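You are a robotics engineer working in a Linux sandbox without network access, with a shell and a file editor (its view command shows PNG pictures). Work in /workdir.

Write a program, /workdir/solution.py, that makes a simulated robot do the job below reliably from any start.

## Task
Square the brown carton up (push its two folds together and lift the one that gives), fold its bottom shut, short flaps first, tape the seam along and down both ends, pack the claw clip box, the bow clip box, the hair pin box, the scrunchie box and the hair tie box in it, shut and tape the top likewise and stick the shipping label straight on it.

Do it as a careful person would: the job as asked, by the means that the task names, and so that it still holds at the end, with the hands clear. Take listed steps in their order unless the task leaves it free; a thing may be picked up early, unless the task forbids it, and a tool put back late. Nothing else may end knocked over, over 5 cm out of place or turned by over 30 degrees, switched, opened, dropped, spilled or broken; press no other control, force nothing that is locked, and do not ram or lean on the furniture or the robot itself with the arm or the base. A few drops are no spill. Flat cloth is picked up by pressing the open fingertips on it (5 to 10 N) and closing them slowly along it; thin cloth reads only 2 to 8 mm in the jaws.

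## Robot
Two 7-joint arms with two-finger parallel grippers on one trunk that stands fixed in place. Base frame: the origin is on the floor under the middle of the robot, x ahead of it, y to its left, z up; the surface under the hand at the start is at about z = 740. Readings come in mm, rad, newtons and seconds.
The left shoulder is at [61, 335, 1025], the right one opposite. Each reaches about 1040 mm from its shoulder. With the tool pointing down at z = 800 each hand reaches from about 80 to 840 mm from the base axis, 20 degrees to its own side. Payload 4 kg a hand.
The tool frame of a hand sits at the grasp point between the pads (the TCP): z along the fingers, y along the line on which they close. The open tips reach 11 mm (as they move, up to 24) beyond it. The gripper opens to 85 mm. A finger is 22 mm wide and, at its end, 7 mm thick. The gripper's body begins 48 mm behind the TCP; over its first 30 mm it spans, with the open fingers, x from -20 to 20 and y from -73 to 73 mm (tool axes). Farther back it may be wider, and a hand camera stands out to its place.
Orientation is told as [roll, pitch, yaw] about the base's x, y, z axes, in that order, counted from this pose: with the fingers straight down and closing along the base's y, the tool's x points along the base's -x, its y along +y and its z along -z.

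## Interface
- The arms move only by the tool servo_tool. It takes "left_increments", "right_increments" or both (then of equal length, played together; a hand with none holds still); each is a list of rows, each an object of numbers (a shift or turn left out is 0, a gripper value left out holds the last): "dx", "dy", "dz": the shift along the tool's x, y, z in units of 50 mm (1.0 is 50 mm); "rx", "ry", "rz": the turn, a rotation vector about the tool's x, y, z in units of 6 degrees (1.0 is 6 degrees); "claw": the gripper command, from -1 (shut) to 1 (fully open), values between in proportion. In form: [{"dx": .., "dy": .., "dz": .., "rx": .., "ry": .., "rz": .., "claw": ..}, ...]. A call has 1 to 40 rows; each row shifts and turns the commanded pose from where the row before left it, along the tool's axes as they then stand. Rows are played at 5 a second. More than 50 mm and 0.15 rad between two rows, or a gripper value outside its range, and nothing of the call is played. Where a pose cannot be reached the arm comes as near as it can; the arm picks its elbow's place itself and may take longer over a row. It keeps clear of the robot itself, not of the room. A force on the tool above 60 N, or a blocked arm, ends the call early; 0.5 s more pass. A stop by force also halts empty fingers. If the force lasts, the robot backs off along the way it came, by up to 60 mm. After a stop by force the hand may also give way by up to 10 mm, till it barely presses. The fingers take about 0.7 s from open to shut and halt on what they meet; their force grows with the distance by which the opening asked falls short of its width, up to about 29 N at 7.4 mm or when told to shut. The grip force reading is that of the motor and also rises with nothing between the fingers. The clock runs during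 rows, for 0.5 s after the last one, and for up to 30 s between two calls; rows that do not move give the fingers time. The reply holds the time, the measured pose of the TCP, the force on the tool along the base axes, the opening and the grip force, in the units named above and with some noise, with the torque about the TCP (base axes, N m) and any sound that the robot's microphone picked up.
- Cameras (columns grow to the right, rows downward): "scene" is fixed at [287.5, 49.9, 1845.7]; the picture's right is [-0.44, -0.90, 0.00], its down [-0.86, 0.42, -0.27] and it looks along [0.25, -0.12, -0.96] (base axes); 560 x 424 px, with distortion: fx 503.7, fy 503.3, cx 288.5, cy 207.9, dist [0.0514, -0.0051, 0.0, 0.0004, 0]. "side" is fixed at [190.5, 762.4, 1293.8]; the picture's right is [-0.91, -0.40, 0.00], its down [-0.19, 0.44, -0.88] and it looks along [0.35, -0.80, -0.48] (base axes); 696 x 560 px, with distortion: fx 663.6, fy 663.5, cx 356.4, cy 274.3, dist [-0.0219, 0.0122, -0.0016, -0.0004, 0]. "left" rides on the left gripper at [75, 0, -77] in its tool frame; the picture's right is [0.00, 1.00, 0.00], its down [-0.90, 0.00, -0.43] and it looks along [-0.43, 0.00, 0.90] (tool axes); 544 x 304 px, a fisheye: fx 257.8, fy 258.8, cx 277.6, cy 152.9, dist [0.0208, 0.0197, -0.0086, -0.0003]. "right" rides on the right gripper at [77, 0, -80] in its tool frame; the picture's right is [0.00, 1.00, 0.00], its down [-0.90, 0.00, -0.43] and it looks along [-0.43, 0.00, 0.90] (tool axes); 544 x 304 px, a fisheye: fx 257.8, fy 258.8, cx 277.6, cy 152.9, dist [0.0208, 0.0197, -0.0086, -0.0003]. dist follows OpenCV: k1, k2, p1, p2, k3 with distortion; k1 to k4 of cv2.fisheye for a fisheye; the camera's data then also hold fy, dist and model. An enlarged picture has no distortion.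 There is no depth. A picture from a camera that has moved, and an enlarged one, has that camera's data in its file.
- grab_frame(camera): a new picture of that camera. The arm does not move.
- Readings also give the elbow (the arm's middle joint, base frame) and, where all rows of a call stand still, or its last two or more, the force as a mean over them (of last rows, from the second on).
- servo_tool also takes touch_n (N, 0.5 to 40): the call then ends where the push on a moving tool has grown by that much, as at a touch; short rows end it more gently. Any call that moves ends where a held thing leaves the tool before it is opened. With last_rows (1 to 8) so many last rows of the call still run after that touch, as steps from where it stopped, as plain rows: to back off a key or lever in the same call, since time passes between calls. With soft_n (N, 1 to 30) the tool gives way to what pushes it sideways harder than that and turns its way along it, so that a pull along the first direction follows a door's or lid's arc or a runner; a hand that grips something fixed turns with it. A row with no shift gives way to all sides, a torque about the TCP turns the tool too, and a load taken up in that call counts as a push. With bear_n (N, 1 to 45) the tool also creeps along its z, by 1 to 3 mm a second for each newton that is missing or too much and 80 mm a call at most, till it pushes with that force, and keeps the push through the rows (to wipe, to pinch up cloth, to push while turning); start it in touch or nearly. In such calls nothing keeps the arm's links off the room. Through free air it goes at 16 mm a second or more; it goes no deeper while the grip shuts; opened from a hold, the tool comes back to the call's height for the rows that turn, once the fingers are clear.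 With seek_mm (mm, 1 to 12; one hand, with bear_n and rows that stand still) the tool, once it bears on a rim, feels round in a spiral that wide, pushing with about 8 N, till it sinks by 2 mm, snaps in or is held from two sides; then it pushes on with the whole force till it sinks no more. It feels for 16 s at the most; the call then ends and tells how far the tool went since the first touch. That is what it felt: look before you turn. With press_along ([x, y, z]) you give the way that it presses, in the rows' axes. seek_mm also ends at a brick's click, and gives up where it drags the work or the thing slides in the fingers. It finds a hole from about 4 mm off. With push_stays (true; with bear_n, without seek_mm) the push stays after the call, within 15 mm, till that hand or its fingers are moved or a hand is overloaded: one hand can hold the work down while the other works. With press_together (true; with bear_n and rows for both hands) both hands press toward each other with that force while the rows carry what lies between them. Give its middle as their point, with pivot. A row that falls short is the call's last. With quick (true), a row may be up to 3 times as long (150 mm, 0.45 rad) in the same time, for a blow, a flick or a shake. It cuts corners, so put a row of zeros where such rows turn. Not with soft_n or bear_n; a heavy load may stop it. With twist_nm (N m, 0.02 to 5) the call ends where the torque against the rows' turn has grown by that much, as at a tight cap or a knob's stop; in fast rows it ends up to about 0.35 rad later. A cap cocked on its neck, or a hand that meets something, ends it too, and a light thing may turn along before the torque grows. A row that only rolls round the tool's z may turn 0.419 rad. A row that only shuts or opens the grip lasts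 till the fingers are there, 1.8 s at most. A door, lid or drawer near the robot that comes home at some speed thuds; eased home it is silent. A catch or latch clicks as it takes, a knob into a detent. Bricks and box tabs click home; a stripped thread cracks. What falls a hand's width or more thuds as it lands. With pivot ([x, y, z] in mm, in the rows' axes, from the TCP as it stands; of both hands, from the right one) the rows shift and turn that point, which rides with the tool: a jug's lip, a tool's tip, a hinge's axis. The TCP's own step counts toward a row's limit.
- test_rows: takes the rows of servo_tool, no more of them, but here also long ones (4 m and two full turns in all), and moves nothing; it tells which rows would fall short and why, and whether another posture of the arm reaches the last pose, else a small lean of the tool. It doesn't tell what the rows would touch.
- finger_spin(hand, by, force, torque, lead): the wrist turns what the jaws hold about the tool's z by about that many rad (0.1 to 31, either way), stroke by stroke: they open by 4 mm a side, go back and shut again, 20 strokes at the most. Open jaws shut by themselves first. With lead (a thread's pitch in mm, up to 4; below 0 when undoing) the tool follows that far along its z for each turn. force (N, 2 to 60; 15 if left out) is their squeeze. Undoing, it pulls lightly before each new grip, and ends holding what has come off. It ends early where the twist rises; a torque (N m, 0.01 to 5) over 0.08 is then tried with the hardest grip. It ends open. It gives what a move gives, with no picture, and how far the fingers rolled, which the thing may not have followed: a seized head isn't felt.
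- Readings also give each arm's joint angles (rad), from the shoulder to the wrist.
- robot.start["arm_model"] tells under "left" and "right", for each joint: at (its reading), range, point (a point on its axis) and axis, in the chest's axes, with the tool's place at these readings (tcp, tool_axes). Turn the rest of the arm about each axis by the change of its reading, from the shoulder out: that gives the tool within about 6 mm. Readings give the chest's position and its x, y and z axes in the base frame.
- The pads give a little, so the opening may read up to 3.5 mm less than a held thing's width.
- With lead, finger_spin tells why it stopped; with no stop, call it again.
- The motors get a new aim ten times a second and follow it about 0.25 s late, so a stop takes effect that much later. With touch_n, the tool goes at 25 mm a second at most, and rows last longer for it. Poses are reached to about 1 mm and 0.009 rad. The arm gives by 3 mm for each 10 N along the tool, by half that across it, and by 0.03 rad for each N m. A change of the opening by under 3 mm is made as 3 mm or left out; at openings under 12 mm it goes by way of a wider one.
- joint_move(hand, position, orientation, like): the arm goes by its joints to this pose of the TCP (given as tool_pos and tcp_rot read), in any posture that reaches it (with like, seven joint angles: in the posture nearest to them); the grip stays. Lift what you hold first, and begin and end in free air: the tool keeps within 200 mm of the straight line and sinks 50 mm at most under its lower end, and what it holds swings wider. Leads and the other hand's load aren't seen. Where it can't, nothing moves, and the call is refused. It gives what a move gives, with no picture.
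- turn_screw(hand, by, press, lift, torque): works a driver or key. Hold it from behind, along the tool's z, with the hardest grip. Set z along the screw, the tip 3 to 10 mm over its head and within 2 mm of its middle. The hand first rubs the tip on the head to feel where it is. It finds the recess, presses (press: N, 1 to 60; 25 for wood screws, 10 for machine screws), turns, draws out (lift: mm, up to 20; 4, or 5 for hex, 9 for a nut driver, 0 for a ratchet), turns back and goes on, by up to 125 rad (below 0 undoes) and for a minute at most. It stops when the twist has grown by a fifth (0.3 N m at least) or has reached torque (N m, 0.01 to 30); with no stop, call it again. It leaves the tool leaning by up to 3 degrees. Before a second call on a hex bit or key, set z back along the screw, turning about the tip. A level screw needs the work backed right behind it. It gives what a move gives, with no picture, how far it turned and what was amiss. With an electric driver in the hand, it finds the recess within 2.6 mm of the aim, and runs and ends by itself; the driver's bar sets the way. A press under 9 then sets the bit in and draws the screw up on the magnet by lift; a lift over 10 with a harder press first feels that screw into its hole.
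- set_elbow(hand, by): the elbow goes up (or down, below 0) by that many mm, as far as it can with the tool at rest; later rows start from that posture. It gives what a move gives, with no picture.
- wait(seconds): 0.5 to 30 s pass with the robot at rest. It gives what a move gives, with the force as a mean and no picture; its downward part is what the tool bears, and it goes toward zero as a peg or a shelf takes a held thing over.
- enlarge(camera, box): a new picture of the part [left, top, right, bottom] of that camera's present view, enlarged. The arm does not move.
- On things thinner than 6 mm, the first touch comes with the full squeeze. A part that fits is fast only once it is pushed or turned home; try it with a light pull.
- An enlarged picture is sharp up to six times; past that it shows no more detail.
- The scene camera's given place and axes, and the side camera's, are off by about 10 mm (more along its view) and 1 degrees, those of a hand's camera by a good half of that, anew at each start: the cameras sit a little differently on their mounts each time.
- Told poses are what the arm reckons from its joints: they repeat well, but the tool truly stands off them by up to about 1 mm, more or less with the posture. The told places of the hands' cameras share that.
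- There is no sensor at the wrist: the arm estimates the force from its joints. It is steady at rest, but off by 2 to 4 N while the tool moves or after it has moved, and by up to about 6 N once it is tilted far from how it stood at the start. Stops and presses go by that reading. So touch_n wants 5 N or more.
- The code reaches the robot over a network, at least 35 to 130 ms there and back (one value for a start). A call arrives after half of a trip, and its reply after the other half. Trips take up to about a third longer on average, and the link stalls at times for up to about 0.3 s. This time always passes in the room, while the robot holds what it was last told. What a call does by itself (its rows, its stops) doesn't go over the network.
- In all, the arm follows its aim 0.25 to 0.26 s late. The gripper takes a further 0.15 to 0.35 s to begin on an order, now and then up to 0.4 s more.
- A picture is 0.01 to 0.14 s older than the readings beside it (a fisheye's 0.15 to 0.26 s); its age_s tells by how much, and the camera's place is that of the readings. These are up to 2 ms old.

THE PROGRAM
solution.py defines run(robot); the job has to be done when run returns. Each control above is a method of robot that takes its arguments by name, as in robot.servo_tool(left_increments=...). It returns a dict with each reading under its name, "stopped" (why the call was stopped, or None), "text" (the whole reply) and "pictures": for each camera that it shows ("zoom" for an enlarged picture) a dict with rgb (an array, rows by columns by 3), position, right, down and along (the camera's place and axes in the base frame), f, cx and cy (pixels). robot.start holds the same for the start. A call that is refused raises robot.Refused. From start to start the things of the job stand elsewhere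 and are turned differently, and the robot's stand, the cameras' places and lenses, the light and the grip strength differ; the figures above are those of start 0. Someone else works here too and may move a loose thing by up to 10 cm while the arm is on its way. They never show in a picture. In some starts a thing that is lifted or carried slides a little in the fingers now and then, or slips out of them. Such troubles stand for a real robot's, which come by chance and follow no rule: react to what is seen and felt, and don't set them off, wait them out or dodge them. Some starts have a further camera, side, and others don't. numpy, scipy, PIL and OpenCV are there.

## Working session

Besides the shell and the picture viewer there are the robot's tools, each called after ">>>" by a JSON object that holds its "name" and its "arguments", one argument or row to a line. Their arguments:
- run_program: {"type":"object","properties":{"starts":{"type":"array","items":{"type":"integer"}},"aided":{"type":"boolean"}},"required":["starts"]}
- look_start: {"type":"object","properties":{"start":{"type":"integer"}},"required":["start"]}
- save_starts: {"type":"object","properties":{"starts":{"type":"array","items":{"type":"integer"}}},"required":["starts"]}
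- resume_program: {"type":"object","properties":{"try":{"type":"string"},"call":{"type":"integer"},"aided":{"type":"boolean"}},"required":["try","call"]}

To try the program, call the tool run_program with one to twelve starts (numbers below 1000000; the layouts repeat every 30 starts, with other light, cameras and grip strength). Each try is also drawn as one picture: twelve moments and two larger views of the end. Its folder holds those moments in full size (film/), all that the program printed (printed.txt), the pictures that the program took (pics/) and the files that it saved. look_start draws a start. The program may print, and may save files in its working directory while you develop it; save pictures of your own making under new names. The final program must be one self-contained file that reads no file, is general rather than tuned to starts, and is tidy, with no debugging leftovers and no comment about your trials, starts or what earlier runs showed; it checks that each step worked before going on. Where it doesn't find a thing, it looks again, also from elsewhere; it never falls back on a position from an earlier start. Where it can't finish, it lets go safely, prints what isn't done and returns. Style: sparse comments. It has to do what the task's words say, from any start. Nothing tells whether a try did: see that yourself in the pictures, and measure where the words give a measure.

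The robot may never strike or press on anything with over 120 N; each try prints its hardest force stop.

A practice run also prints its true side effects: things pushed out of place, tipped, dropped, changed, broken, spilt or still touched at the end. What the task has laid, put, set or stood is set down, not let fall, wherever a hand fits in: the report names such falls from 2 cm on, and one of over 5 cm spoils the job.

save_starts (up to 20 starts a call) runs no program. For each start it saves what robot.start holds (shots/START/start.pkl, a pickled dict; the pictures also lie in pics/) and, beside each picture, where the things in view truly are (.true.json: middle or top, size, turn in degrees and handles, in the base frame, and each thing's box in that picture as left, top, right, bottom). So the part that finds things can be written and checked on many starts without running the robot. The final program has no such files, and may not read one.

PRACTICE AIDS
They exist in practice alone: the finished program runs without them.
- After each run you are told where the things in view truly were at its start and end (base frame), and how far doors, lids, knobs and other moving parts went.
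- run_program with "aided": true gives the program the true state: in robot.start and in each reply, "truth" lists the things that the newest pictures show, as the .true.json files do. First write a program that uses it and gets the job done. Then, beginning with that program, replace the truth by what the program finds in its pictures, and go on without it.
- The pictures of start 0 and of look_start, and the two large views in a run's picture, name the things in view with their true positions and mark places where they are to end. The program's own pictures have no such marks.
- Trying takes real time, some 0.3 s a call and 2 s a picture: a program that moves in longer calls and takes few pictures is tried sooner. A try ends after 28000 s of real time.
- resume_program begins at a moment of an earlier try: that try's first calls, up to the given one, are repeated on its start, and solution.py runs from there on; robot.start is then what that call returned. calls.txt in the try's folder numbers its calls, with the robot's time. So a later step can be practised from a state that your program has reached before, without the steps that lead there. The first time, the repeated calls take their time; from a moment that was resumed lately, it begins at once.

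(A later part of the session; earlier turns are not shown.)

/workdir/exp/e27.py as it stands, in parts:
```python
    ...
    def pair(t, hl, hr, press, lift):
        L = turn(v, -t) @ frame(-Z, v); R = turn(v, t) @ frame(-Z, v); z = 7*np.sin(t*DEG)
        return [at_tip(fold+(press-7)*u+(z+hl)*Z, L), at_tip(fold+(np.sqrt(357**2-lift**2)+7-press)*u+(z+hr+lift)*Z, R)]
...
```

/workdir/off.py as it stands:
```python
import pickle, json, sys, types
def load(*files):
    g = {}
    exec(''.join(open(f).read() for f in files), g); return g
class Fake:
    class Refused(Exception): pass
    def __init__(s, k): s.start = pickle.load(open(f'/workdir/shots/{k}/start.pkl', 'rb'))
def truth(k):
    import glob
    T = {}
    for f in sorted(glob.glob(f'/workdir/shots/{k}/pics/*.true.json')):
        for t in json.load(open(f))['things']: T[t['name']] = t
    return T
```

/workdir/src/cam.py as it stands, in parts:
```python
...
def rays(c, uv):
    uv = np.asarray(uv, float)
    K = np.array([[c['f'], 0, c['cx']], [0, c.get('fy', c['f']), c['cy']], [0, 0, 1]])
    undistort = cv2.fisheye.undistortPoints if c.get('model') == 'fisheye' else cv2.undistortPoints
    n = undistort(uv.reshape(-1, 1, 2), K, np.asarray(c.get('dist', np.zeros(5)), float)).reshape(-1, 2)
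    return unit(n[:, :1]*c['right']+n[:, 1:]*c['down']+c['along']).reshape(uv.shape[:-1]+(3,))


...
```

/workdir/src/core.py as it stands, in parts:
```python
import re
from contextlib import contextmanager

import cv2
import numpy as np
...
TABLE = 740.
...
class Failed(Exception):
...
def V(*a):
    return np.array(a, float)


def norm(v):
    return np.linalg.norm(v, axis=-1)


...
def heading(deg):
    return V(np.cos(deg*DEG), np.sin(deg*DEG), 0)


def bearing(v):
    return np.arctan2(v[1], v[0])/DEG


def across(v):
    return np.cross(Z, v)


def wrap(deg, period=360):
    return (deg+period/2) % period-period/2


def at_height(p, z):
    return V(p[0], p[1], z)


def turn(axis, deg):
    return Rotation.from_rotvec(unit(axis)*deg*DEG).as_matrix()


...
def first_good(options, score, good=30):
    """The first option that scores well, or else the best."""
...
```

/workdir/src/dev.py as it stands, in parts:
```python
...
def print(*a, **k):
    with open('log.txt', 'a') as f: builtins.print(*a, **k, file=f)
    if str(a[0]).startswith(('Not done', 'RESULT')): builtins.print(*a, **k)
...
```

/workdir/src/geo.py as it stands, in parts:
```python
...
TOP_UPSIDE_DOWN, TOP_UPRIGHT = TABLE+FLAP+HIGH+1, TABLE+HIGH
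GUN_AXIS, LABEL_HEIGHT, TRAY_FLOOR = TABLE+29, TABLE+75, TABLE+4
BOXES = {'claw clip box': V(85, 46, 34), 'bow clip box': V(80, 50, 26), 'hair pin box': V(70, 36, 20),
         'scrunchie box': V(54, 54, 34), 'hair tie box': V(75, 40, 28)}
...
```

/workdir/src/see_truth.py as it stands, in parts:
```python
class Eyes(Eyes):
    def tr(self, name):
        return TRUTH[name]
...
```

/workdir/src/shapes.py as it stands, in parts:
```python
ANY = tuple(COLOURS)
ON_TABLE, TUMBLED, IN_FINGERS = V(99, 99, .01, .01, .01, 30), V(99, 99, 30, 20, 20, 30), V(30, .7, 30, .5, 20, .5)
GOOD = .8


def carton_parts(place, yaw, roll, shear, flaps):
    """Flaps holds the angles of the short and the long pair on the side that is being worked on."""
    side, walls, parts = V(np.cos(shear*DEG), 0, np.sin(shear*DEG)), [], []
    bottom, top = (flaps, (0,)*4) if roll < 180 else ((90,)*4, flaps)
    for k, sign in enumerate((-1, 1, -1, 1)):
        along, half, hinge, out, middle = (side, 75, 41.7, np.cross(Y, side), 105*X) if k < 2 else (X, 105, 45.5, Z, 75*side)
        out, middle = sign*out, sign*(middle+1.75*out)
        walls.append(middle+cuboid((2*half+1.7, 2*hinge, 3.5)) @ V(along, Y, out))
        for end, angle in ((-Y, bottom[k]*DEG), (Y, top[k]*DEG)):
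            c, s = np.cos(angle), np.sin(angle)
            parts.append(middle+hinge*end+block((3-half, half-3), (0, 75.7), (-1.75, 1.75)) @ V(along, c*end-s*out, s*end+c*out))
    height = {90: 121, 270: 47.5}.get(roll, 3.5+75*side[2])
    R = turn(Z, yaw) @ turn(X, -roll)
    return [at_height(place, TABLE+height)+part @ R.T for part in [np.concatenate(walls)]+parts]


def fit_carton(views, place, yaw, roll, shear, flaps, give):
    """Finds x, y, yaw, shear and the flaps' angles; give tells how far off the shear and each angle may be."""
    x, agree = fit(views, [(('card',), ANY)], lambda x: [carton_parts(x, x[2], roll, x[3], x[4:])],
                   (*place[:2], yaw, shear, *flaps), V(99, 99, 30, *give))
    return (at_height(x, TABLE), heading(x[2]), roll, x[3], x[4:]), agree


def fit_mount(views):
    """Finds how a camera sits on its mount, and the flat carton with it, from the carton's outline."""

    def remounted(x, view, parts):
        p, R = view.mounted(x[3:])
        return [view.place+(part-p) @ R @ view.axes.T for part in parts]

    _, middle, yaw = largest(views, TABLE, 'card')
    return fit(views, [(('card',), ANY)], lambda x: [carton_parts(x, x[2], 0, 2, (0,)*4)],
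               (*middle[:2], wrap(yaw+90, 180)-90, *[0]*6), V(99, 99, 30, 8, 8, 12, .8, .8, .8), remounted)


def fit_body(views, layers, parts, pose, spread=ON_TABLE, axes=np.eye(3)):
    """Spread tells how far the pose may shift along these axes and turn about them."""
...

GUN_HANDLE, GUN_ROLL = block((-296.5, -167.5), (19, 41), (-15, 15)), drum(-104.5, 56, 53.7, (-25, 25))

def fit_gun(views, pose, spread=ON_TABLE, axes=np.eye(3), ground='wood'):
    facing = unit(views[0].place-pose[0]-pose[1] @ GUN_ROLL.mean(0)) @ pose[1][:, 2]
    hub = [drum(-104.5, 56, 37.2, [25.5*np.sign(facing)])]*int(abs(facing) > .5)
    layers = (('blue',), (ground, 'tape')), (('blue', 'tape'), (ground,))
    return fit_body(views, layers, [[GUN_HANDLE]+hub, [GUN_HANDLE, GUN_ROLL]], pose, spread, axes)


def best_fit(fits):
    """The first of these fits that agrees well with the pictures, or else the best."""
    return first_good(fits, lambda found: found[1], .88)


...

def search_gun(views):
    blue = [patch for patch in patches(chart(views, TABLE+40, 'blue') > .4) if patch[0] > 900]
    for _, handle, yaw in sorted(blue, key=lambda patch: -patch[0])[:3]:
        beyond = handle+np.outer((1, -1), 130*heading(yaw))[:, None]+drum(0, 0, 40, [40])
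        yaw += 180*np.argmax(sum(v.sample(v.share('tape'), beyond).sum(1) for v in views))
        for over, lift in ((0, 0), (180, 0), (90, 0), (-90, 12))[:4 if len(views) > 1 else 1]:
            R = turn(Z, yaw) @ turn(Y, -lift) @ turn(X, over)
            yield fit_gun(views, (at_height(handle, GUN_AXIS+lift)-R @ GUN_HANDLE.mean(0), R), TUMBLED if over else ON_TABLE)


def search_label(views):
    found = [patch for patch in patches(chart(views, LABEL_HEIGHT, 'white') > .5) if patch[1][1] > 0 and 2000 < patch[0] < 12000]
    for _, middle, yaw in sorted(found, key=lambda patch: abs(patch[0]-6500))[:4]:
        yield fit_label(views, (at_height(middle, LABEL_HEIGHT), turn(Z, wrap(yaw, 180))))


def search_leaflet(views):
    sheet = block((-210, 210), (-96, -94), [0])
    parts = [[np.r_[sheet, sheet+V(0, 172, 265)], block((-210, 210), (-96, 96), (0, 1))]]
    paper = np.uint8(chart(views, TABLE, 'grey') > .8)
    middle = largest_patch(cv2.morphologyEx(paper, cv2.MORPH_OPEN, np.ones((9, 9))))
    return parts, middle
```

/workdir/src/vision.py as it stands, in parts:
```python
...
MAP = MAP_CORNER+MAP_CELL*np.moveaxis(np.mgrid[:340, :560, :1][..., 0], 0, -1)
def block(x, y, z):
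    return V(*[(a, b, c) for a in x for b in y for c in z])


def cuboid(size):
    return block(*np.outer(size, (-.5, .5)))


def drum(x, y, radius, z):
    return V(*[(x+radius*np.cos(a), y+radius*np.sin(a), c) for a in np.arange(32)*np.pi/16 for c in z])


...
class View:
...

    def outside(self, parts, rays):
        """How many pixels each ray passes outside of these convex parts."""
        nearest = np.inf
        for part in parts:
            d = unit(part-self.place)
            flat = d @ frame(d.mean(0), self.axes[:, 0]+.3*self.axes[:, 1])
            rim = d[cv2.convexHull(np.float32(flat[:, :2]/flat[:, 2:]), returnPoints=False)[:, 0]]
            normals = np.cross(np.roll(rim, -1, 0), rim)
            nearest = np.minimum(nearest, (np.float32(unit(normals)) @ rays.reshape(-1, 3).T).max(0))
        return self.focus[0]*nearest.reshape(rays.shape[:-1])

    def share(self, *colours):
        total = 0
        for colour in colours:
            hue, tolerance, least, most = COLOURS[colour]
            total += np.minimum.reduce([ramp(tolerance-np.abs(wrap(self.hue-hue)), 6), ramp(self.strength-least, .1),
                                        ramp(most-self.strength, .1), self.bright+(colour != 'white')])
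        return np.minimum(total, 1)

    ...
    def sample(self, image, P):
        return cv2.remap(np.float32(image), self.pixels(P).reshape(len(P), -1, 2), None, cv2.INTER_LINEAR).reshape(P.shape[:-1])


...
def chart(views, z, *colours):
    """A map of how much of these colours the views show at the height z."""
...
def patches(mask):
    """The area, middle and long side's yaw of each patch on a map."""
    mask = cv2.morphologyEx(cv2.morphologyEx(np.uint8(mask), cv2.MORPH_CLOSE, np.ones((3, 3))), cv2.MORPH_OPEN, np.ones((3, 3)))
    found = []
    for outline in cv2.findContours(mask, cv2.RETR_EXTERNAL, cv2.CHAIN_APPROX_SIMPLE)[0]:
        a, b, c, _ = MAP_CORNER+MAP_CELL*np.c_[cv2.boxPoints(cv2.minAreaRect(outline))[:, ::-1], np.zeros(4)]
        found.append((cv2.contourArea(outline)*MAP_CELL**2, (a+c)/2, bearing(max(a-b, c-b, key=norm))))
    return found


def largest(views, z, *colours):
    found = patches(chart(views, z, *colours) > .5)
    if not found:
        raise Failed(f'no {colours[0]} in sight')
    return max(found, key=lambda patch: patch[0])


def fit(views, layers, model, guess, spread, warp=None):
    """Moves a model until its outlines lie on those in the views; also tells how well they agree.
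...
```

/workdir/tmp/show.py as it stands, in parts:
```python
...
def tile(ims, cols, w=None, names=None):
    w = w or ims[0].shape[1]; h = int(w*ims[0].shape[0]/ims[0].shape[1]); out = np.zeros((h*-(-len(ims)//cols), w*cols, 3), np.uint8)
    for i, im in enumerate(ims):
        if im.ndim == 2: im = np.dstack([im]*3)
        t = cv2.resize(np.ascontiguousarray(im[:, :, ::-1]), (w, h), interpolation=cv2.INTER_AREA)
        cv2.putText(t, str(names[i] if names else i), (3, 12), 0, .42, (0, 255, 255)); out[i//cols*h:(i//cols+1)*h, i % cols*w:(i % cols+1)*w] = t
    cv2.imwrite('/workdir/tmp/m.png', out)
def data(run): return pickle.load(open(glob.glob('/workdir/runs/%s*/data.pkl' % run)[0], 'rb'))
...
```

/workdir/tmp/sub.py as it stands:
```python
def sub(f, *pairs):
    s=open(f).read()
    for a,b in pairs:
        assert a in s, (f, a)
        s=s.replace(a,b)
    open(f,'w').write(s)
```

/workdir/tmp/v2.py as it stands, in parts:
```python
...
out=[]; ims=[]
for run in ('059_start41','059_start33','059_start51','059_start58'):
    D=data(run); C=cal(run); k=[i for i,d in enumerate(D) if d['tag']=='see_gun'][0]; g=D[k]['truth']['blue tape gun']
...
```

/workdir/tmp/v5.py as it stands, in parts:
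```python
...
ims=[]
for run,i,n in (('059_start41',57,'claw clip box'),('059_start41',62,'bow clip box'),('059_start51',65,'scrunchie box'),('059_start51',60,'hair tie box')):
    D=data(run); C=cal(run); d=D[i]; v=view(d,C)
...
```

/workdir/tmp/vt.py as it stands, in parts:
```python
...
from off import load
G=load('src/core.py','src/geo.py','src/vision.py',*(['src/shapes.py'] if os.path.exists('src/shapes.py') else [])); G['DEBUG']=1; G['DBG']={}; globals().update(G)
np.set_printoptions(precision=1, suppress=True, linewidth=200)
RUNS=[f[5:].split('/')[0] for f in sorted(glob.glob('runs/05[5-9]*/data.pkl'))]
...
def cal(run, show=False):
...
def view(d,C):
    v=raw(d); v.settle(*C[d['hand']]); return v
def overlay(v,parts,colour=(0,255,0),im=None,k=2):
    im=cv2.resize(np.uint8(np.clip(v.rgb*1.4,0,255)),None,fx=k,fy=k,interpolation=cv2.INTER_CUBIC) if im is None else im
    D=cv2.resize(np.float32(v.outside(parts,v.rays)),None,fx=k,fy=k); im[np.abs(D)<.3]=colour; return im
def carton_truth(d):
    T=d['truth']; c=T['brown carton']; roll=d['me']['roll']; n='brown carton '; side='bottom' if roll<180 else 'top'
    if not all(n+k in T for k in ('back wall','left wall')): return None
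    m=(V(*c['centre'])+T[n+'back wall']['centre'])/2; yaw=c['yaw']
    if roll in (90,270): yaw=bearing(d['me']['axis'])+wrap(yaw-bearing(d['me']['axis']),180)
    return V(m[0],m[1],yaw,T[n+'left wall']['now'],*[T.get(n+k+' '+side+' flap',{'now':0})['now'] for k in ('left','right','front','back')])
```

View /workdir/tmp/m.png

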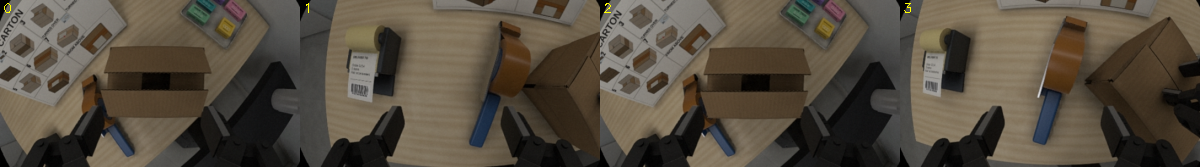

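```bash
cd /workdir && grep -n -i -E "STOP|pack|box|MOVED" runs/056_start67/log.txt | cut -c1-200 | head -30; grep -il -E "someone|moved by" runs/*/printed.txt runs/*/*.txt 2>/dev/null | head; python3 - <<'E'
import pickle,numpy as np
A=pickle.load(open('tmp/layouts.pkl','rb'))
for n in ('shipping label','blue tape gun','brown carton','white order tray','carton leaflet'):
    P=np.array([A[k][n]['centre']+[A[k][n]['yaw']] for k in range(30) if n in A[k]]); print(n,len(P),P.min(0),P.max(0))
print(np.array([A[k]['edges'] for k in range(30)]).T)
print(A[0]['carton leaflet'])
E
```

```text
51:#8 pack the claw clip box t=824
53:pack t=867 l[0,-1,1] r[0,1,0] btf=-30 bw=92 fbf=90 ftf=-30 lw=88 rtf=1 rw=88 | c[540,-60,787] y-137 t90
55:#9 pack the bow clip box t=867
57:    STOP stopped in row 6 (right hand): the force on the tool changed by as much as was a t=883 [-0.3, 0.5, 1.2] [-0.9, 1.3, 3.9]
58:pack t=883 l[0,0,1] r[-1,1,4] btf=-30 ftf=-30 rbf=90 rtf=1 rw=88 | c[540,-60,787] y-137 t90
59:pack: the hand met something on its way to the bow clip box
61:pack t=938 l[0,-1,0] r[1,0,-1] btf=-30 bw=92 fbf=90 ftf=-30 lw=88 rtf=1 rw=88 | c[540,-60,787] y-137 t90
63:#10 pack the hair pin box t=938
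65:pack t=980 l[-1,-1,0] r[0,0,0] bbf=90 btf=-30 bw=92 ftf=-30 lw=88 rtf=1 rw=88 | c[540,-60,787] y-137 t90
67:#11 pack the scrunchie box t=980
69:pack t=1016 l[0,1,2] r[0,2,-1] bbf=90 btf=-30 bw=92 ftf=-30 lw=88 rtf=1 rw=88 | c[540,-60,787] y-137 t90
71:#12 pack the hair tie box t=1016
73:pack t=1048 l[0,0,2] r[-1,0,-1] btf=-30 bw=92 fbf=90 ftf=-30 lw=88 rtf=1 rw=88 | c[540,-60,787] y-137 t90
88:    STOP stopped in row 19 (left hand): the force on the tool passed its limit at 72 N (t t=1208 [-1.1, 0.1, 6.7] [-1.0, 0.6, -0.2]
shipping label 30 [ 436.  288.  815. -125.] [651. 519. 815. -64.]
blue tape gun 30 [414. 136. 769. -15.] [617. 341. 769.   9.]
brown carton 30 [ 383. -110.  742. -131.] [616. 143. 742. -58.]
white order tray 30 [ 402. -522.  747. -176.] [ 687.  -314.   758.2  175. ]
carton leaflet 30 [ 692. -124.  873.  -97.] [904. 149. 873. -77.]
[[ 332.  196.  208.  256.  336.  264.  260.  300.  304.  256.  260.  396.
   372.  236.  292.  220.  264.  240.  340.  348.  404.  216.  296.  296.
   304.  324.  360.  216.  240.  344.]
 [-708. -668. -668. -704. -680. -572. -648. -532. -588. -604. -644. -556.
  -696. -600. -588. -708. -580. -656. -612. -672. -716. -596. -700. -760.
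  -568. -764. -732. -732. -572. -620.]
 [ 548.  560.  588.  520.  576.  664.  616.  708.  612.  656.  608.  692.
   516.  584.  636.  524.  636.  584.  640.  552.  536.  416.  536.  556.
   668.  472.  528.  508.  712.  596.]]
{'centre': [np.float64(832.0), np.float64(-58.0), 873], 'yaw': -90, 'guess': 1}
```

```bash
cd /workdir && cat > tmp/e.py <<'E'
from sub import sub
s=open('src/shapes.py').read(); a=s.index('def search_leaflet')
s=s[:a]+'''def table_corners(views):
    wood = cv2.morphologyEx(np.uint8(chart(views, TABLE, 'wood') > .5), cv2.MORPH_OPEN, np.ones((7, 7)))
    rows, columns = np.flatnonzero(wood.sum(1) > 40), np.flatnonzero(wood.sum(0) > 30)
    if len(rows) < 130 or len(columns) < 300:
        raise Failed('too little of the table is in sight')
    return MAP[rows[0], columns[0]], MAP[rows[-1], columns[-1]]


def find_tray(views):
    boxes = largest(views, TABLE+25, *BOXES)[1]
    for area, middle, yaw in patches(chart(views, TABLE+10, 'grey', *BOXES) > .5):
        if 34000 < area < 56000 and norm(middle-boxes) < 130:
            return middle, yaw
    raise Failed('no tray in sight')


def search_leaflet(views):
    """The leaflet's pose stands at the middle of its lower edge, with y toward its back."""
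    sheet = cuboid((420, 2, 318)) @ turn(X, -33).T+V(0, 87, 133)
    area, middle, _ = largest(views, TABLE, 'grey')
    for ahead in (0, -50, 50):
        yield fit_body(views, [(('grey',), ('wood',))], [[sheet]], (at_height(middle, TABLE)+(ahead-area/1000)*X, turn(Z, -90)))
'''
s=s.replace("block((-296.5, -167.5), (19, 41), (-15, 15)), drum(-104.5, 56,","block((-294, -165), (19, 41), (-15, 15)), drum(-102, 56,").replace("drum(-104.5, 56, 37.2","drum(-102, 56, 37.2")
open('src/shapes.py','w').write(s)
sub('src/vision.py',("""    def outside(self, parts, rays):""","""    def within(self, low, high):
        \"\"\"The same view, without what lies beyond the table's corners.\"\"\"
        part = copy(self)
        spots = (self.place+self.rays*(TABLE-self.place[2])/np.minimum(self.rays[..., 2:], -.01))[..., :2]
        part.clear = self.clear & np.all((spots > low[:2]+8) & (spots < high[:2]-8), -1)
        return part

    def outside(self, parts, rays):"""))
sub('src/core.py',("from contextlib import contextmanager\n","from contextlib import contextmanager\nfrom copy import copy\n"))
E
python3 tmp/e.py; cat > tmp/v8.py <<'E'
from vt import *
A=pickle.load(open('tmp/layouts.pkl','rb'))
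for run in RUNS:
    D=data(run); C=cal(run); vs=[view(d,C) for d in D[:12]]; T=D[11]['truth']; L=A[int(run.split('start')[1])%30]; t=time.time()
    lo,hi=table_corners(vs); s='%s edge %s %s'%(run[4:],lo[:2]-L['edges'][:2],hi[:2]-lo[:2]); on=[v.within(lo,hi) for v in vs]
    try: m,y=find_tray(on); tr=T.get('white order tray',L['white order tray']); s+=' tray %s %.0f'%(m[:2]-tr['centre'][:2],wrap(y-tr['yaw'],90))
    except Failed as e: s+=' %s'%e
    for (p,R),q in search_leaflet(on):
        l=T.get('carton leaflet'); s+=' | leaf %s %.0f %.2f'%(((p+R@V(0,96,0)-l['centre'])[:2],wrap(bearing(R[:,0])-l['yaw']),q) if l else (p[:2],bearing(R[:,0]),q))
    (p,R),q=best_fit(search_label(vs)); l=T['shipping label']; s+=' lab %s %.0f %.2f'%((p-l['centre'])[:2],wrap(bearing(R[:,0])-l['yaw']-90),q)
    (p,R),q=best_fit(search_gun(vs)); l=T['blue tape gun']; s+=' gun %s %.0f %.2f'%((p+R@V(-235,30,0)-l['handles'][0])[:2],wrap(bearing(R[:,0])-l['yaw']),q)
    print(s,'%.0fs'%(time.time()-t))
E
python3 tmp/v8.py
```

```text
start0 edge [13. 13.] [ 792. 1242.] tray [-3.9 -5.6] 0 | leaf [ 3.  -0.8] -1 0.96 | leaf [ 3.  -0.7] -1 0.96 | leaf [ 3.  -0.7] -1 0.96 lab [1.3 0.7] 0 0.95 gun [1.9 2.7] 0 0.98 9s
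start61 edge [ -4. -24.] [ 807. 1236.] tray [-8.7 -4.2] -1 | leaf [ 1.1 -1. ] -0 0.94 | leaf [ 1.1 -1. ] -0 0.94 | leaf [ 1.1 -1. ] -0 0.94 lab [1.3 0.5] 1 0.95 gun [-0.1  0.9] -0 0.96 8s
start62 edge [-13.  24.] [ 804. 1239.] tray [-1.3 -3.3] 0 | leaf [-0.1 -0.6] -0 0.91 | leaf [-0.  -0.6] -0 0.91 | leaf [-0.1 -0.7] -0 0.91 lab [-1.3  1.5] 0 0.97 gun [-1.7  1.1] -0 0.96 8s
start64 edge [ 12. -18.] [ 789. 1245.] tray [ 7.8 -8.8] -3 | leaf [4.  0.4] 1 0.96 | leaf [4.  0.4] 1 0.96 | leaf [4.  0.4] 1 0.96 lab [-1.4 -1.3] 0 0.95 gun [0.1 0.4] 1 0.97 8s
start67 edge [ -3. -10.] [ 804. 1242.] tray [ 0.3 -4.1] 0 | leaf [2.2 0.3] 1 0.92 | leaf [2.2 0.3] 1 0.92 | leaf [2.2 0.3] 1 0.92 lab [-0.2  2. ] 1 0.97 gun [-0.5  0.9] 1 0.98 8s
start31 edge [  2. -27.] [ 807. 1236.] tray [-1.7 -5.4] 0 | leaf [1.1 0.9] 1 0.94 | leaf [1.1 0.9] 1 0.94 | leaf [1.2 1. ] 1 0.94 lab [-0.3 -1.1] 1 0.96 gun [-1.4 -0.3] -0 0.96 8s
start32 edge [-16.  21.] [ 807. 1245.] tray [-4.4 -5.1] -0 | leaf [1.  0.5] -0 0.92 | leaf [1.  0.5] -0 0.92 | leaf [1.  0.5] -0 0.92 lab [-3.2  3.3] 1 0.95 gun [-2.  1.] 0 0.96 8s
start33 edge [-10.  12.] [ 804. 1239.] tray [-3.6 -6.6] -1 | leaf [ 1.7 -0.1] -0 0.92 | leaf [ 1.7 -0.1] -0 0.92 | leaf [ 1.7 -0.1] -0 0.92 lab [-0.9  0.6] 1 0.97 gun [-1.3  0.7] -0 0.97 8s
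start38 edge [-7. -8.] [ 807. 1242.] tray [ 0.3 -1.5] 0 | leaf [ 2.5 -1.5] 1 0.95 | leaf [ 2.5 -1.5] 1 0.95 | leaf [ 2.4 -1.6] 1 0.95 lab [ 1.  -1.9] 1 0.97 gun [ 0.6 -0.6] 0 0.97 9s
start41 edge [3. 8.] [ 738. 1239.] tray [ 0.1 -2.6] -0 | leaf [831.2 115.4] -86 0.93 | leaf [831.1 115.3] -86 0.93 | leaf [831.2 115.3] -86 0.93 lab [-1.6  1.3] 1 0.83 gun [-0.4  2. ] 0 0.97 9s
start45 edge [-22.  16.] [ 798. 1236.] tray [-9.8 -4.4] -1 | leaf [ 0.7 -2.1] 0 0.93 | leaf [ 0.7 -2.1] 0 0.93 | leaf [ 0.6 -2.1] 0 0.93 lab [-0.5 -0.5] 0 0.96 gun [-1.   0.3] -1 0.97 8s
start51 edge [-21.   6.] [ 804. 1233.] tray [-5.9 -4.6] -0 | leaf [1.2 0.6] 0 0.94 | leaf [1.2 0.6] 0 0.94 | leaf [1.2 0.6] 0 0.94 lab [-0.7 -0.4] 0 0.94 gun [149.9 136.5] -97 0.89 5s
start58 edge [ 9. 24.] [ 807. 1248.] tray [-0.4 -2.8] 0 | leaf [ 0.9 44.7] -5 0.70 | leaf [ 3.4 64. ] -8 0.63 | leaf [ 2.1 40.4] -5 0.70 lab [1.5 2.7] 1 0.90 gun [1.2 2.1] 1 0.96 8s
```

```bash
cd /workdir && cat > tmp/v9.py <<'E'
from vt import *
ims=[]
run='059_start51'; D=data(run); C=cal(run); vs=[view(d,C) for d in D[:12]]
print([(int(a),m[:2]) for a,m,y in patches(chart(vs,TABLE+40,'blue')>.4)], D[11]['truth']['blue tape gun'])
for (p,R),q in search_gun(vs): print(p,R[2],'%.2f'%q)
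run='059_start58'; D=data(run); C=cal(run); print(C); vs=[view(d,C) for d in D[:12]]; lo,hi=table_corners(vs); on=[v.within(lo,hi) for v in vs]
l=D[11]['truth']['carton leaflet']; print(l)
R=turn(Z,l['yaw']); p=at_height(l['centre'],TABLE)-R@V(0,96,0); sheet=cuboid((420, 2, 318)) @ turn(X, -33).T+V(0, 87, 133)
for i in (0,6,7):
    v=on[i]; ims+=[overlay(v,[p+sheet@R.T]),np.uint8(np.dstack([v.share('wood'),v.share('grey'),v.clear*.5])*255)]
tile(ims,2,480)
E
python3 tmp/v9.py
```

```text
[(4185, array([426., 316.])), (3150, array([301.6, 303.1]))] {'name': 'blue tape gun', 'centre': [391.0, 309.0, 769.0], 'size': [307.0, 125.0, 58.0], 'yaw': -11.0, 'tilt': 0, 'foot_top_z': [740.0, 798.0], 'handles': [[296.0, 309.0, 769.0]]}
[344.1 231.6 769. ] [ 0. -0.  1.] 0.89
[394.2 197.1 676.6] [-0.7 -0.7 -0.3] 0.62
[500.6 201.3 784.8] [0.5 0.9 0. ] 0.70
[455.  279.7 894.4] [ 0.8 -0.6 -0.1] 0.70
[ 78.  383.8 769. ] [-0.  0.  1.] 0.95
[ 71.4 299.9 819.9] [ 0.2  0.2 -0.9] 0.95
[ 71.3 348.5 760.5] [0.1 1.  0.2] 0.96
[ 89.7 311.3 870.6] [ 0.3 -0.9 -0.3] 0.93
{'left': (array([  4.6,   1.2, -11.1,  -0.3,  -0.4,   0.3]), np.complex64(0.3942318+0.060964584j)), 'right': (array([ 2.2,  1. , -8.3, -0.1, -0.3, -0.2]), np.complex64(0.4164276+0.066735744j))}
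{'name': 'carton leaflet', 'centre': [790.0, 109.0, 873.0], 'size': [420.0, 193.0, 265.0], 'yaw': -80.0, 'tilt': 0, 'foot_top_z': [740.0, 1005.0]}
```

View /workdir/tmp/m.png

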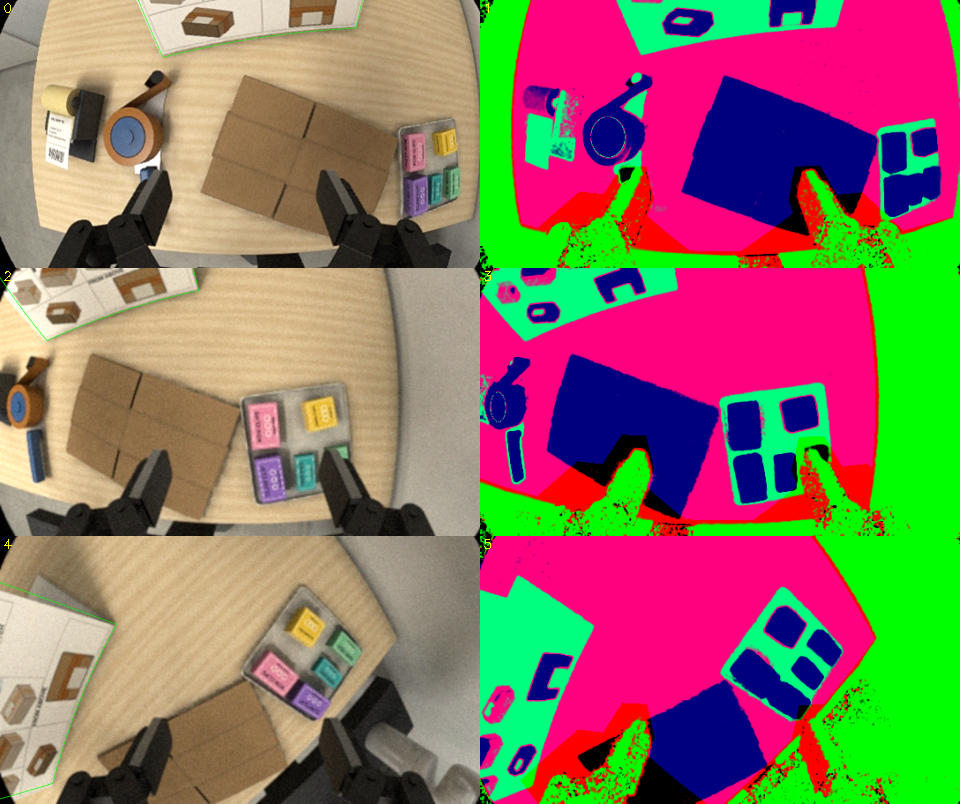

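```bash
cd /workdir && cat > tmp/e.py <<'E'
from sub import sub
s=open('src/shapes.py').read()
a=s.index('def search_gun'); b=s.index('def search_label')
s=s[:a]+'''def search_gun(views):
    handles, rolls = [[patch for patch in patches(chart(views, TABLE+45, colour) > .4) if patch[0] > 900] for colour in ('blue', 'tape')]
    pairs = [(handle, yaw, roll-handle) for _, handle, yaw in handles for _, roll, _ in rolls]
    for handle, yaw, ahead in sorted(pairs, key=lambda pair: abs(norm(pair[2])-145))[:2]:
        yaw += 180*(ahead @ heading(yaw) < 0)
        for over, lift in ((0, 0), (180, 0), (90, 0), (-90, 12))[:4 if len(views) > 1 else 1]:
            R = turn(Z, yaw) @ turn(Y, -lift) @ turn(X, over)
            yield fit_gun(views, (at_height(handle, GUN_AXIS+lift)-R @ GUN_HANDLE.mean(0), R), TUMBLED if over else ON_TABLE)


'''+s[b:]
a=s.index('def search_leaflet')
s=s[:a]+'''def search_leaflet(views):
    """The leaflet's pose stands at the middle of its lower edge, with y toward its back."""
    parts = [[cuboid((420, 2, 318)) @ turn(X, -33).T+V(0, 87, 133), block((-210, 210), (0, 190), (0, 2))]]
    area, middle, _ = largest(views, TABLE, 'grey')
    for aside in (0, -60, 60):
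        yield fit_body(views, [(('grey',), ('wood',))], parts, (at_height(middle, TABLE)-area/1000*X+aside*Y, turn(Z, -90)))
'''
a=s.index('def fit_carton'); b=s.index('def fit_mount')
s=s[:a]+'''def fit_carton(views, place, axis, roll, shear, flaps):
    x, agree = fit(views, [(('card',), ANY)], lambda x: [carton_parts(x, x[2], roll, x[3], x[4:])],
                   (*place[:2], bearing(axis), shear, *flaps), V(99, 99, 30, 1.5 if roll else 30, 5, 5, 10, 10))
    return (at_height(x, TABLE), heading(x[2]), roll, x[3], x[4:]), agree


def search_carton(views, place, axis, rolls, shear, flaps):
    yield fit_carton(views, place, axis, rolls[0], shear, flaps)
    _, middle, yaw = largest(views, TABLE+1.2*shear, 'card')
    for roll in dict.fromkeys(rolls):
        shapes = [(angle, OPEN) for angle in (2, 35, 65, 88)] if roll == 0 else [(88, OPEN)]
        if roll % 180:
            shapes += [(88, V(90, 90, angle, angle)) for angle in (0, 50, 90)]
        for shape in shapes:
            for turned in (0, wrap(yaw-bearing(axis), 90)):
                yield fit_carton(views, middle, turn(Z, turned) @ axis, roll, *shape)


'''+s[b:]
s=s.replace("GOOD = .8\n","OPEN = np.zeros(4)\n").replace("(flaps, (0,)*4) if roll < 180 else ((90,)*4, flaps)","(flaps, OPEN) if roll < 180 else (OPEN+90, flaps)").replace("carton_parts(x, x[2], 0, 2, (0,)*4)","carton_parts(x, x[2], 0, 2, OPEN)")
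s=s.replace('''    return first_good(fits, lambda found: found[1], .88)''','''    return first_good(chain([(None, 0)], fits), lambda found: found[1], .92)''')
open('src/shapes.py','w').write(s)
sub('src/core.py',("from copy import copy\n","from copy import copy\nfrom itertools import chain\n"))
E
python3 tmp/e.py; python3 tmp/v8.py | cut -c1-20,50- | sed 's/| leaf[^|]*| leaf[^|]*|/|/' | tail -5; cat > tmp/v10.py <<'E'
from vt import *
import collections
S=collections.defaultdict(list); rng=np.random.default_rng(0)
for run in RUNS:
    D=data(run); C=cal(run); i=12; last=''
    while i<len(D):
        d=D[i]; me=d['me']; tag=d['tag']; group=[d]
        if tag=='see_near' and d['hand']=='left' and i+1<len(D) and D[i+1]['tag']==tag and D[i+1]['hand']=='right': group.append(D[i+1])
        i+=len(group); x=carton_truth(group[-1])
        if x is None or tag not in ('see_carton','see_near','see_flat','see_lying'): continue
        if tag=='see_near' and len(group)==1:
            if d['hand']=='left' or norm((d['pose'][0]-me['place'])[:2])>100: continue
            kind='seam' if x[6]>20 else 'over held' if D[i-2]['tag']=='see_near' and D[i-3]['tag']=='see_box' else 'over empty'
        else: kind='%s %d %s'%(tag[4:],me['roll'],'flat' if x[3]<10 else 'shut' if x[6]>75 else 'half' if x[6]>20 else 'short' if x[4]>50 else 'open')
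        vs=[view(g,C) for g in group]; (p,a,_,sh,fl),q=fit_carton(vs,at_height(x,TABLE),heading(x[2]),me['roll'],x[3],np.minimum(x[4:],100))
        off=heading(rng.uniform(0,360))*rng.uniform(25,100); (p2,*_),q2=fit_carton(vs,at_height(x,TABLE)+off,heading(x[2]),me['roll'],x[3],np.minimum(x[4:],100))
        S[kind].append([norm(p[:2]-x[:2]),abs(wrap(bearing(a)-x[2])),abs(sh-x[3]),np.abs(fl-x[4:])[:2].max(),np.abs(fl-x[4:])[2:].max(),q*100,norm((p2-off)[:2]-x[:2])<10 and q2>.7])
for k in sorted(S): A=np.array(S[k]); print('%-18s %2d'%(k,len(A)),'med',np.median(A[:,:6],0),'max',A[:,:5].max(0),'minq %.0f missed %d'%(A[:,5].min(),A[:,6].sum()))
E
python3 tmp/v10.py
```

```text
start0 edge [13. 13..6] 0 | leaf [ 3.  -1.3] -1 0.98 lab [1.3 0.7] 0 0.95 gun [1.9 2.7] 0 0.98 7s
start61 edge [ -4. - -4.2] -1 | leaf [ 1.2 -1.3] 0 0.96 lab [1.3 0.5] 1 0.95 gun [-0.1  1. ] -0 0.97 6s
carton 0 open       4 med [ 5.9  0.3  5.   0.2  2.2 96.3] max [7.5 0.5 6.  1.1 7.9] minq 96 missed 0
carton 180 open     6 med [ 1.5  0.2  0.1  0.8  1.7 96.1] max [4.5 0.8 0.2 2.3 3.9] minq 93 missed 0
carton 270 half     4 med [ 1.4  0.3  0.1  0.   0.4 96.5] max [2.  0.3 0.2 0.  0.5] minq 96 missed 0
carton 270 open    52 med [ 1.   0.2  0.2  0.5  0.9 93.5] max [4.  0.7 0.8 1.9 3.1] minq 89 missed 0
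carton 270 short    8 med [ 3.6  0.4  0.1  0.   1.8 94. ] max [4.2 0.8 0.4 0.  2.5] minq 87 missed 0
carton 270 shut     3 med [ 1.   1.   0.1  0.   0.  95.5] max [1.1 1.  0.3 0.  0. ] minq 92 missed 0
carton 90 half     16 med [ 1.6  0.3  0.1  0.   0.7 97.3] max [4.7 0.8 0.2 0.  1.2] minq 92 missed 0
carton 90 open     30 med [ 1.8  0.3  0.2  0.3  0.6 93.4] max [4.2 0.6 0.6 1.  1.2] minq 89 missed 0
carton 90 short     8 med [ 3.2  0.3  0.1  0.   1.5 94.6] max [8.8 0.8 0.3 0.  5.3] minq 90 missed 0
carton 90 shut     12 med [ 1.8  0.2  0.2  0.   0.  94.1] max [3.9 0.9 1.5 0.  6.8] minq 90 missed 0
flat 0 flat        30 med [ 2.5  0.4  0.3  0.8  2.8 97.7] max [152.9  36.7  56.3   5.7  25.5] minq 60 missed 0
flat 0 open         2 med [ 2.1  0.2  0.3  0.9  5.2 97.9] max [2.1 0.2 0.4 1.1 6.5] minq 98 missed 0
lying 0 open       21 med [ 1.9  0.3  0.3  0.6  5.  94.8] max [ 3.8  1.   1.6  1.7 19.1] minq 90 missed 0
near 0 flat         9 med [ 2.3  0.2  0.9  0.7  1.4 98.6] max [3.4 0.6 1.5 1.4 4.3] minq 97 missed 0
near 0 open         9 med [ 1.2  0.4  0.6  2.   4.5 94.5] max [2.4 1.1 0.8 5.4 6.2] minq 92 missed 0
near 180 open       4 med [ 1.1  0.5  0.8  1.9  8.  94.8] max [ 1.4  1.1  1.   4.5 10.2] minq 94 missed 0
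near 270 open      11 med [ 0.7  0.2  0.3  1.2  1.5 92.5] max [1.8 1.4 1.6 6.9 3. ] minq 89 missed 0
near 270 short      3 med [ 0.8  0.3  0.7  0.   2.2 90.5] max [1.4 0.9 0.7 0.  2.9] minq 89 missed 0
near 90 open       12 med [ 0.4  0.6  0.4  1.6  0.8 95.5] max [2.1 2.2 1.1 5.2 6. ] minq 93 missed 0
near 90 short       5 med [ 0.7  0.2  0.4  0.   2.  94. ] max [1.2 0.4 1.8 0.  3.1] minq 93 missed 0
near 90 shut        8 med [ 0.9  0.3  0.3  0.   3.  94.3] max [1.2 1.6 1.6 0.  7.7] minq 91 missed 0
over empty         15 med [ 3.   0.3  0.5  0.9  3.3 94.8] max [ 4.3  1.   1.4  1.6 12.2] minq 88 missed 0
over held          15 med [ 4.   0.2  0.4  1.  16.9 86.6] max [ 6.3  0.8  1.2  3.9 49.7] minq 77 missed 0
seam               11 med [ 2.9  0.3  0.1  0.   0.9 96.7] max [4.1 0.7 0.5 0.  4. ] minq 95 missed 0Traceback (most recent call last):
  File "/workdir/tmp/v8.py", line 11, in <module>
    (p,R),q=best_fit(search_gun(vs)); l=T['blue tape gun']; s+=' gun %s %.0f %.2f'%((p+R@V(-235,30,0)-l['handles'][0])[:2],wrap(bearing(R[:,0])-l['yaw']),q)
    ^^^^^
TypeError: cannot unpack non-iterable NoneType object
```

```bash
cd /workdir && cat > tmp/v9.py <<'E'
from vt import *
ims=[]
for run in RUNS:
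    D=data(run); C=cal(run); vs=[view(d,C) for d in D[:12]]
    print(run,[[(int(a),m[:2].astype(int).tolist()) for a,m,y in patches(chart(vs,TABLE+50,c)>.4) if a>300] for c in ('blue','tape')], D[11]['truth']['blue tape gun']['handles'])
    g=D[11]['truth']['blue tape gun']; G_=turn(Z,g['yaw']); P=at_height(g['handles'][0],GUN_AXIS)+(drum(133,26,45,[25]))@G_.T; 
    print('     ',[ '%.2f/%.0f'%(np.median(v.sample(v.strength,P[None])),np.median(v.sample(v.hue,P[None]))) for v in vs[:6]])
E
python3 tmp/v9.py
```

```text
055_start0 [[(3708, [634, 220]), (2322, [509, 195])], [(360, [801, -29]), (1323, [793, -204]), (4248, [659, 212])]] [[501.0, 197.0, 769.0]]
      ['1.00/6', '0.64/0', '0.71/2', '1.23/9', '0.76/3', '1.00/6']
056_start61 [[(3798, [451, 200]), (2353, [329, 184])], [(409, [930, -132]), (1008, [682, -145]), (1197, [493, 200]), (486, [409, 199])]] [[319.0, 188.0, 769.0]]
      ['0.48/-2', '0.43/-3', '1.05/6', '0.90/4', '0.55/-1', '0.94/5']
056_start62 [[(3789, [451, 245]), (2673, [333, 215])], [(508, [622, -135]), (310, [619, -89]), (936, [504, 238]), (778, [437, 207])]] [[324.0, 218.0, 769.0]]
      ['0.42/-3', '0.35/-5', '0.81/4', '0.94/6', '0.54/-1', '0.86/5']
056_start64 [[(3717, [570, 218]), (2304, [447, 185])], [(1336, [813, -135]), (382, [807, 44]), (9436, [594, 212])]] [[439.0, 189.0, 769.0]]
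      ['0.96/5', '0.36/-5', '0.98/6', '1.18/8', '0.96/5', '1.03/6']
056_start67 [[(3762, [562, 308]), (2772, [439, 283])], [(2092, [868, 174]), (1179, [721, 25]), (1399, [546, 263]), (2965, [600, 297])]] [[431.0, 289.0, 769.0]]
      ['0.88/5', '0.51/-1', '0.78/3', '1.21/8', '0.83/4', '1.14/8']
059_start31 [[(3780, [451, 200]), (2376, [328, 184])], [(954, [1032, -140]), (526, [931, -122]), (1093, [682, -141]), (2070, [456, 188])]] [[319.0, 188.0, 769.0]]
      ['0.51/-2', '0.39/-4', '1.02/6', '0.90/5', '0.55/-1', '0.98/6']
059_start32 [[(3744, [451, 247]), (2425, [331, 215])], [(1633, [1117, -463]), (877, [623, -118]), (711, [487, 225])]] [[324.0, 218.0, 769.0]]
      ['0.43/-4', '0.32/-6', '0.80/4', '0.89/5', '0.51/-1', '0.91/5']
059_start33 [[(3735, [520, 199]), (2196, [399, 169])], [(369, [1054, -264]), (823, [1044, -328]), (1008, [688, -228]), (2637, [522, 196])]] [[391.0, 170.0, 769.0]]
      ['0.82/4', '0.30/-6', '1.03/7', '1.01/6', '0.91/5', '1.15/8']
059_start38 [[(3789, [511, 308]), (2740, [390, 277])], [(1134, [739, -81]), (2605, [541, 303])]] [[380.0, 284.0, 769.0]]
      ['0.80/3', '0.47/-2', '0.73/3', '1.07/7', '0.78/3', '1.14/8']
059_start41 [[(3784, [652, 344]), (3285, [528, 308])], [(2538, [1019, 170]), (1489, [855, 18]), (414, [848, 192]), (12672, [679, 331])]] [[522.0, 318.0, 769.0]]
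      ['1.12/8', '0.00/0', '0.93/6', '1.12/8', '0.18/6', '1.10/8']
059_start45 [[(3771, [451, 215]), (2362, [338, 168])], [(409, [1126, -644]), (1098, [918, -314]), (859, [633, -210]), (2097, [463, 202])]] [[329.0, 170.0, 769.0]]
      ['0.47/-3', '0.34/-6', '0.96/5', '1.01/6', '0.53/-1', '0.90/5']
059_start51 [[(3838, [427, 311]), (3397, [304, 299])], [(1125, [680, -39]), (315, [444, 252])]] [[296.0, 309.0, 769.0]]
      ['0.43/1', '0.45/-3', '0.39/-4', '0.52/7', '0.37/-5', '0.99/8']
059_start58 [[(3816, [496, 347]), (3406, [373, 307])], [(1075, [844, 164]), (1066, [732, 0]), (3105, [535, 332])]] [[364.0, 313.0, 769.0]]
      ['0.68/2', '0.52/-2', '0.31/0', '0.89/7', '0.61/0', '1.12/8']
```

```bash
cd /workdir && cat > tmp/e.py <<'E'
from sub import sub
s=open('src/shapes.py').read()
a=s.index('def search_gun'); b=s.index('def search_label')
s=s[:a]+'''def search_gun(views):
    handles = [(middle, yaw+way) for area, middle, yaw, width in patches(chart(views, TABLE+45, 'blue') > .4)
               if area > 900 and width < 50 for way in (0, 180)]
    rolls = chart(views, TABLE+50, 'blue', 'tape', 'card')
    handles.sort(key=lambda h: -rolls[norm(MAP-h[0]-135*heading(h[1])) < 60].sum())
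    for handle, yaw in handles[:2]:
        for over, lift in ((0, 0), (180, 0), (90, 0), (-90, 12))[:4 if len(views) > 1 else 1]:
            R = turn(Z, yaw) @ turn(Y, -lift) @ turn(X, over)
            yield fit_gun(views, (at_height(handle, GUN_AXIS+lift)-R @ GUN_HANDLE.mean(0), R), TUMBLED if over else ON_TABLE)


'''+s[b:]
s=s.replace("_, middle, yaw = largest","_, middle, yaw, _ = largest").replace("area, middle, _ = largest","area, middle, *_ = largest").replace("for area, middle, yaw in patches","for area, middle, yaw, _ in patches").replace("for _, middle, yaw in sorted","for _, middle, yaw, _ in sorted")
open('src/shapes.py','w').write(s)
sub('src/vision.py',("bearing(max(a-b, c-b, key=norm))))","bearing(max(a-b, c-b, key=norm)), min(norm(a-b), norm(c-b))))"),("The area, middle and long side's yaw of each","The area, middle, yaw and width of each"))
E
python3 tmp/e.py; python3 tmp/v8.py | sed 's/| leaf[^|]*| leaf[^|]*|/|/; s/edge.*tray/tray/'; cat > tmp/v11.py <<'E'
from vt import *
ims=[]
for run in RUNS:
    D=data(run); C=cal(run)
    for i,d in enumerate(D):
        me=d['me']; x=carton_truth(d) if d['tag'] in('see_tape','see_carton') else None
        if x is None: continue
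        v=view(d,C); t=heading(x[2]); g=across(t); top=TOP_UPSIDE_DOWN if me['roll']==90 else TOP_UPRIGHT; c=at_height(x,top)
        if d['tag']=='see_tape':
            n=t*np.sign((v.place-c)@t); P=c+n*107+np.arange(-70,71,1.)[None,:,None]*g+np.arange(20,-70,-1.)[:,None,None]*Z
            ims.append(np.uint8(np.clip(np.dstack([v.sample(v.rgb[...,k],P) for k in range(3)])*1.5,0,255)))
        elif x[6]>75 and D[i-1]['tag'] in ('see_grip','see_near') and i+1<len(D) and D[i+1]['tag']=='see_tape':
            P=c+np.arange(-120,121,1.7)[None,:,None]*t+np.arange(-76,76,1.7)[:,None,None]*g
            ims.append(np.uint8(np.clip(np.dstack([v.sample(v.rgb[...,k],P) for k in range(3)])*1.5,0,255)))
tile(ims,6,180)
E
python3 tmp/v11.py
```

```text
start0 tray [-3.9 -5.6] 0 | leaf [ 3.  -1.3] -1 0.98 lab [1.3 0.7] 0 0.95 gun [1.9 2.7] 0 0.98 7s
start61 tray [-8.7 -4.2] -1 | leaf [ 1.2 -1.3] 0 0.96 lab [1.3 0.5] 1 0.95 gun [-0.1  1. ] -0 0.97 7s
start62 tray [-1.3 -3.3] 0 | leaf [-0.  -0.5] -0 0.93 lab [-1.3  1.5] 0 0.97 gun [-1.7  1.1] -0 0.96 6s
start64 tray [ 7.8 -8.8] -3 | leaf [3.9 0.4] 1 0.98 lab [-1.4 -1.3] 0 0.95 gun [0.1 0.4] 1 0.97 6s
start67 tray [ 0.3 -4.1] 0 | leaf [2.2 2.5] 0 0.97 lab [-0.2  2. ] 1 0.97 gun [-0.5  0.9] 1 0.98 6s
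start31 tray [-1.7 -5.4] 0 | leaf [1.2 0.6] 1 0.95 lab [-0.3 -1.1] 1 0.96 gun [-1.4 -0.4] -0 0.96 6s
start32 tray [-4.4 -5.1] -0 | leaf [0.9 0.7] -0 0.94 lab [-3.2  3.3] 1 0.95 gun [-2.  1.] 0 0.96 6s
start33 tray [-3.6 -6.6] -1 | leaf [ 1.8 -1.4] 0 0.97 lab [-0.9  0.6] 1 0.97 gun [-1.3  0.7] -0 0.97 6s
start38 tray [ 0.3 -1.5] 0 | leaf [2.5 0. ] 0 0.97 lab [ 1.  -1.9] 1 0.97 gun [ 0.6 -0.6] 0 0.97 6s
start41 tray [ 0.1 -2.6] -0 | leaf [831.  117.8] -86 0.98 lab [-1.6  1.3] 1 0.83 gun [-0.4  2. ] 0 0.97 6s
start45 tray [-9.8 -4.4] -1 | leaf [ 0.5 -2.4] 0 0.96 lab [-0.5 -0.5] 0 0.96 gun [-1.   0.3] -1 0.97 6s
start51 tray [-5.9 -4.6] -0 | leaf [1.1 2. ] 0 0.97 lab [-0.7 -0.4] 0 0.94 gun [-2.3 -0.1] 1 0.96 6s
start58 tray [-0.4 -2.8] 0 | leaf [ 24.4 106.6] -19 0.57 lab [1.5 2.7] 1 0.90 gun [1.2 2.1] 1 0.96 7s
```

View /workdir/tmp/m.png

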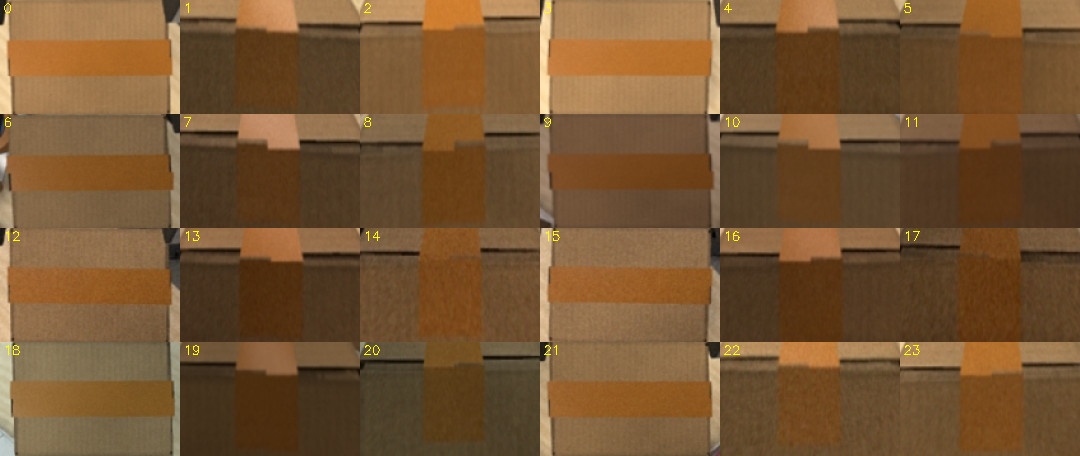

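```bash
cd /workdir && cat > tmp/v9.py <<'E'
from vt import *
ims=[]
for run in ('059_start58','059_start41','055_start0'):
    D=data(run); C=cal(run); vs=[view(d,C) for d in D[:12]]; lo,hi=table_corners(vs); on=[v.within(lo,hi) for v in vs]
    c=chart(on,TABLE,'grey'); print([(int(a),m[:2].astype(int).tolist(),int(w)) for a,m,y,w in patches(c>.5) if a>3000],D[11]['truth'].get('carton leaflet')); ims.append(np.uint8(c*255)[::-1,::-1])
tile(ims,3,330)
E
python3 tmp/v9.py
```

```text
[(171891, [858, 290], 385), (17379, [498, 563], 161), (26194, [415, -320], 212)] {'name': 'carton leaflet', 'centre': [790.0, 109.0, 873.0], 'size': [420.0, 193.0, 265.0], 'yaw': -80.0, 'tilt': 0, 'foot_top_z': [740.0, 1005.0]}
[(127026, [979, 167], 315), (17509, [701, 548], 174), (27472, [636, -344], 209)] None
[(154872, [956, -139], 358), (16546, [613, 411], 133), (22788, [555, -444], 208)] {'name': 'carton leaflet', 'centre': [871.0, -104.0, 873.0], 'size': [420.0, 193.0, 265.0], 'yaw': -90.0, 'tilt': 0, 'foot_top_z': [740.0, 1005.0]}
```

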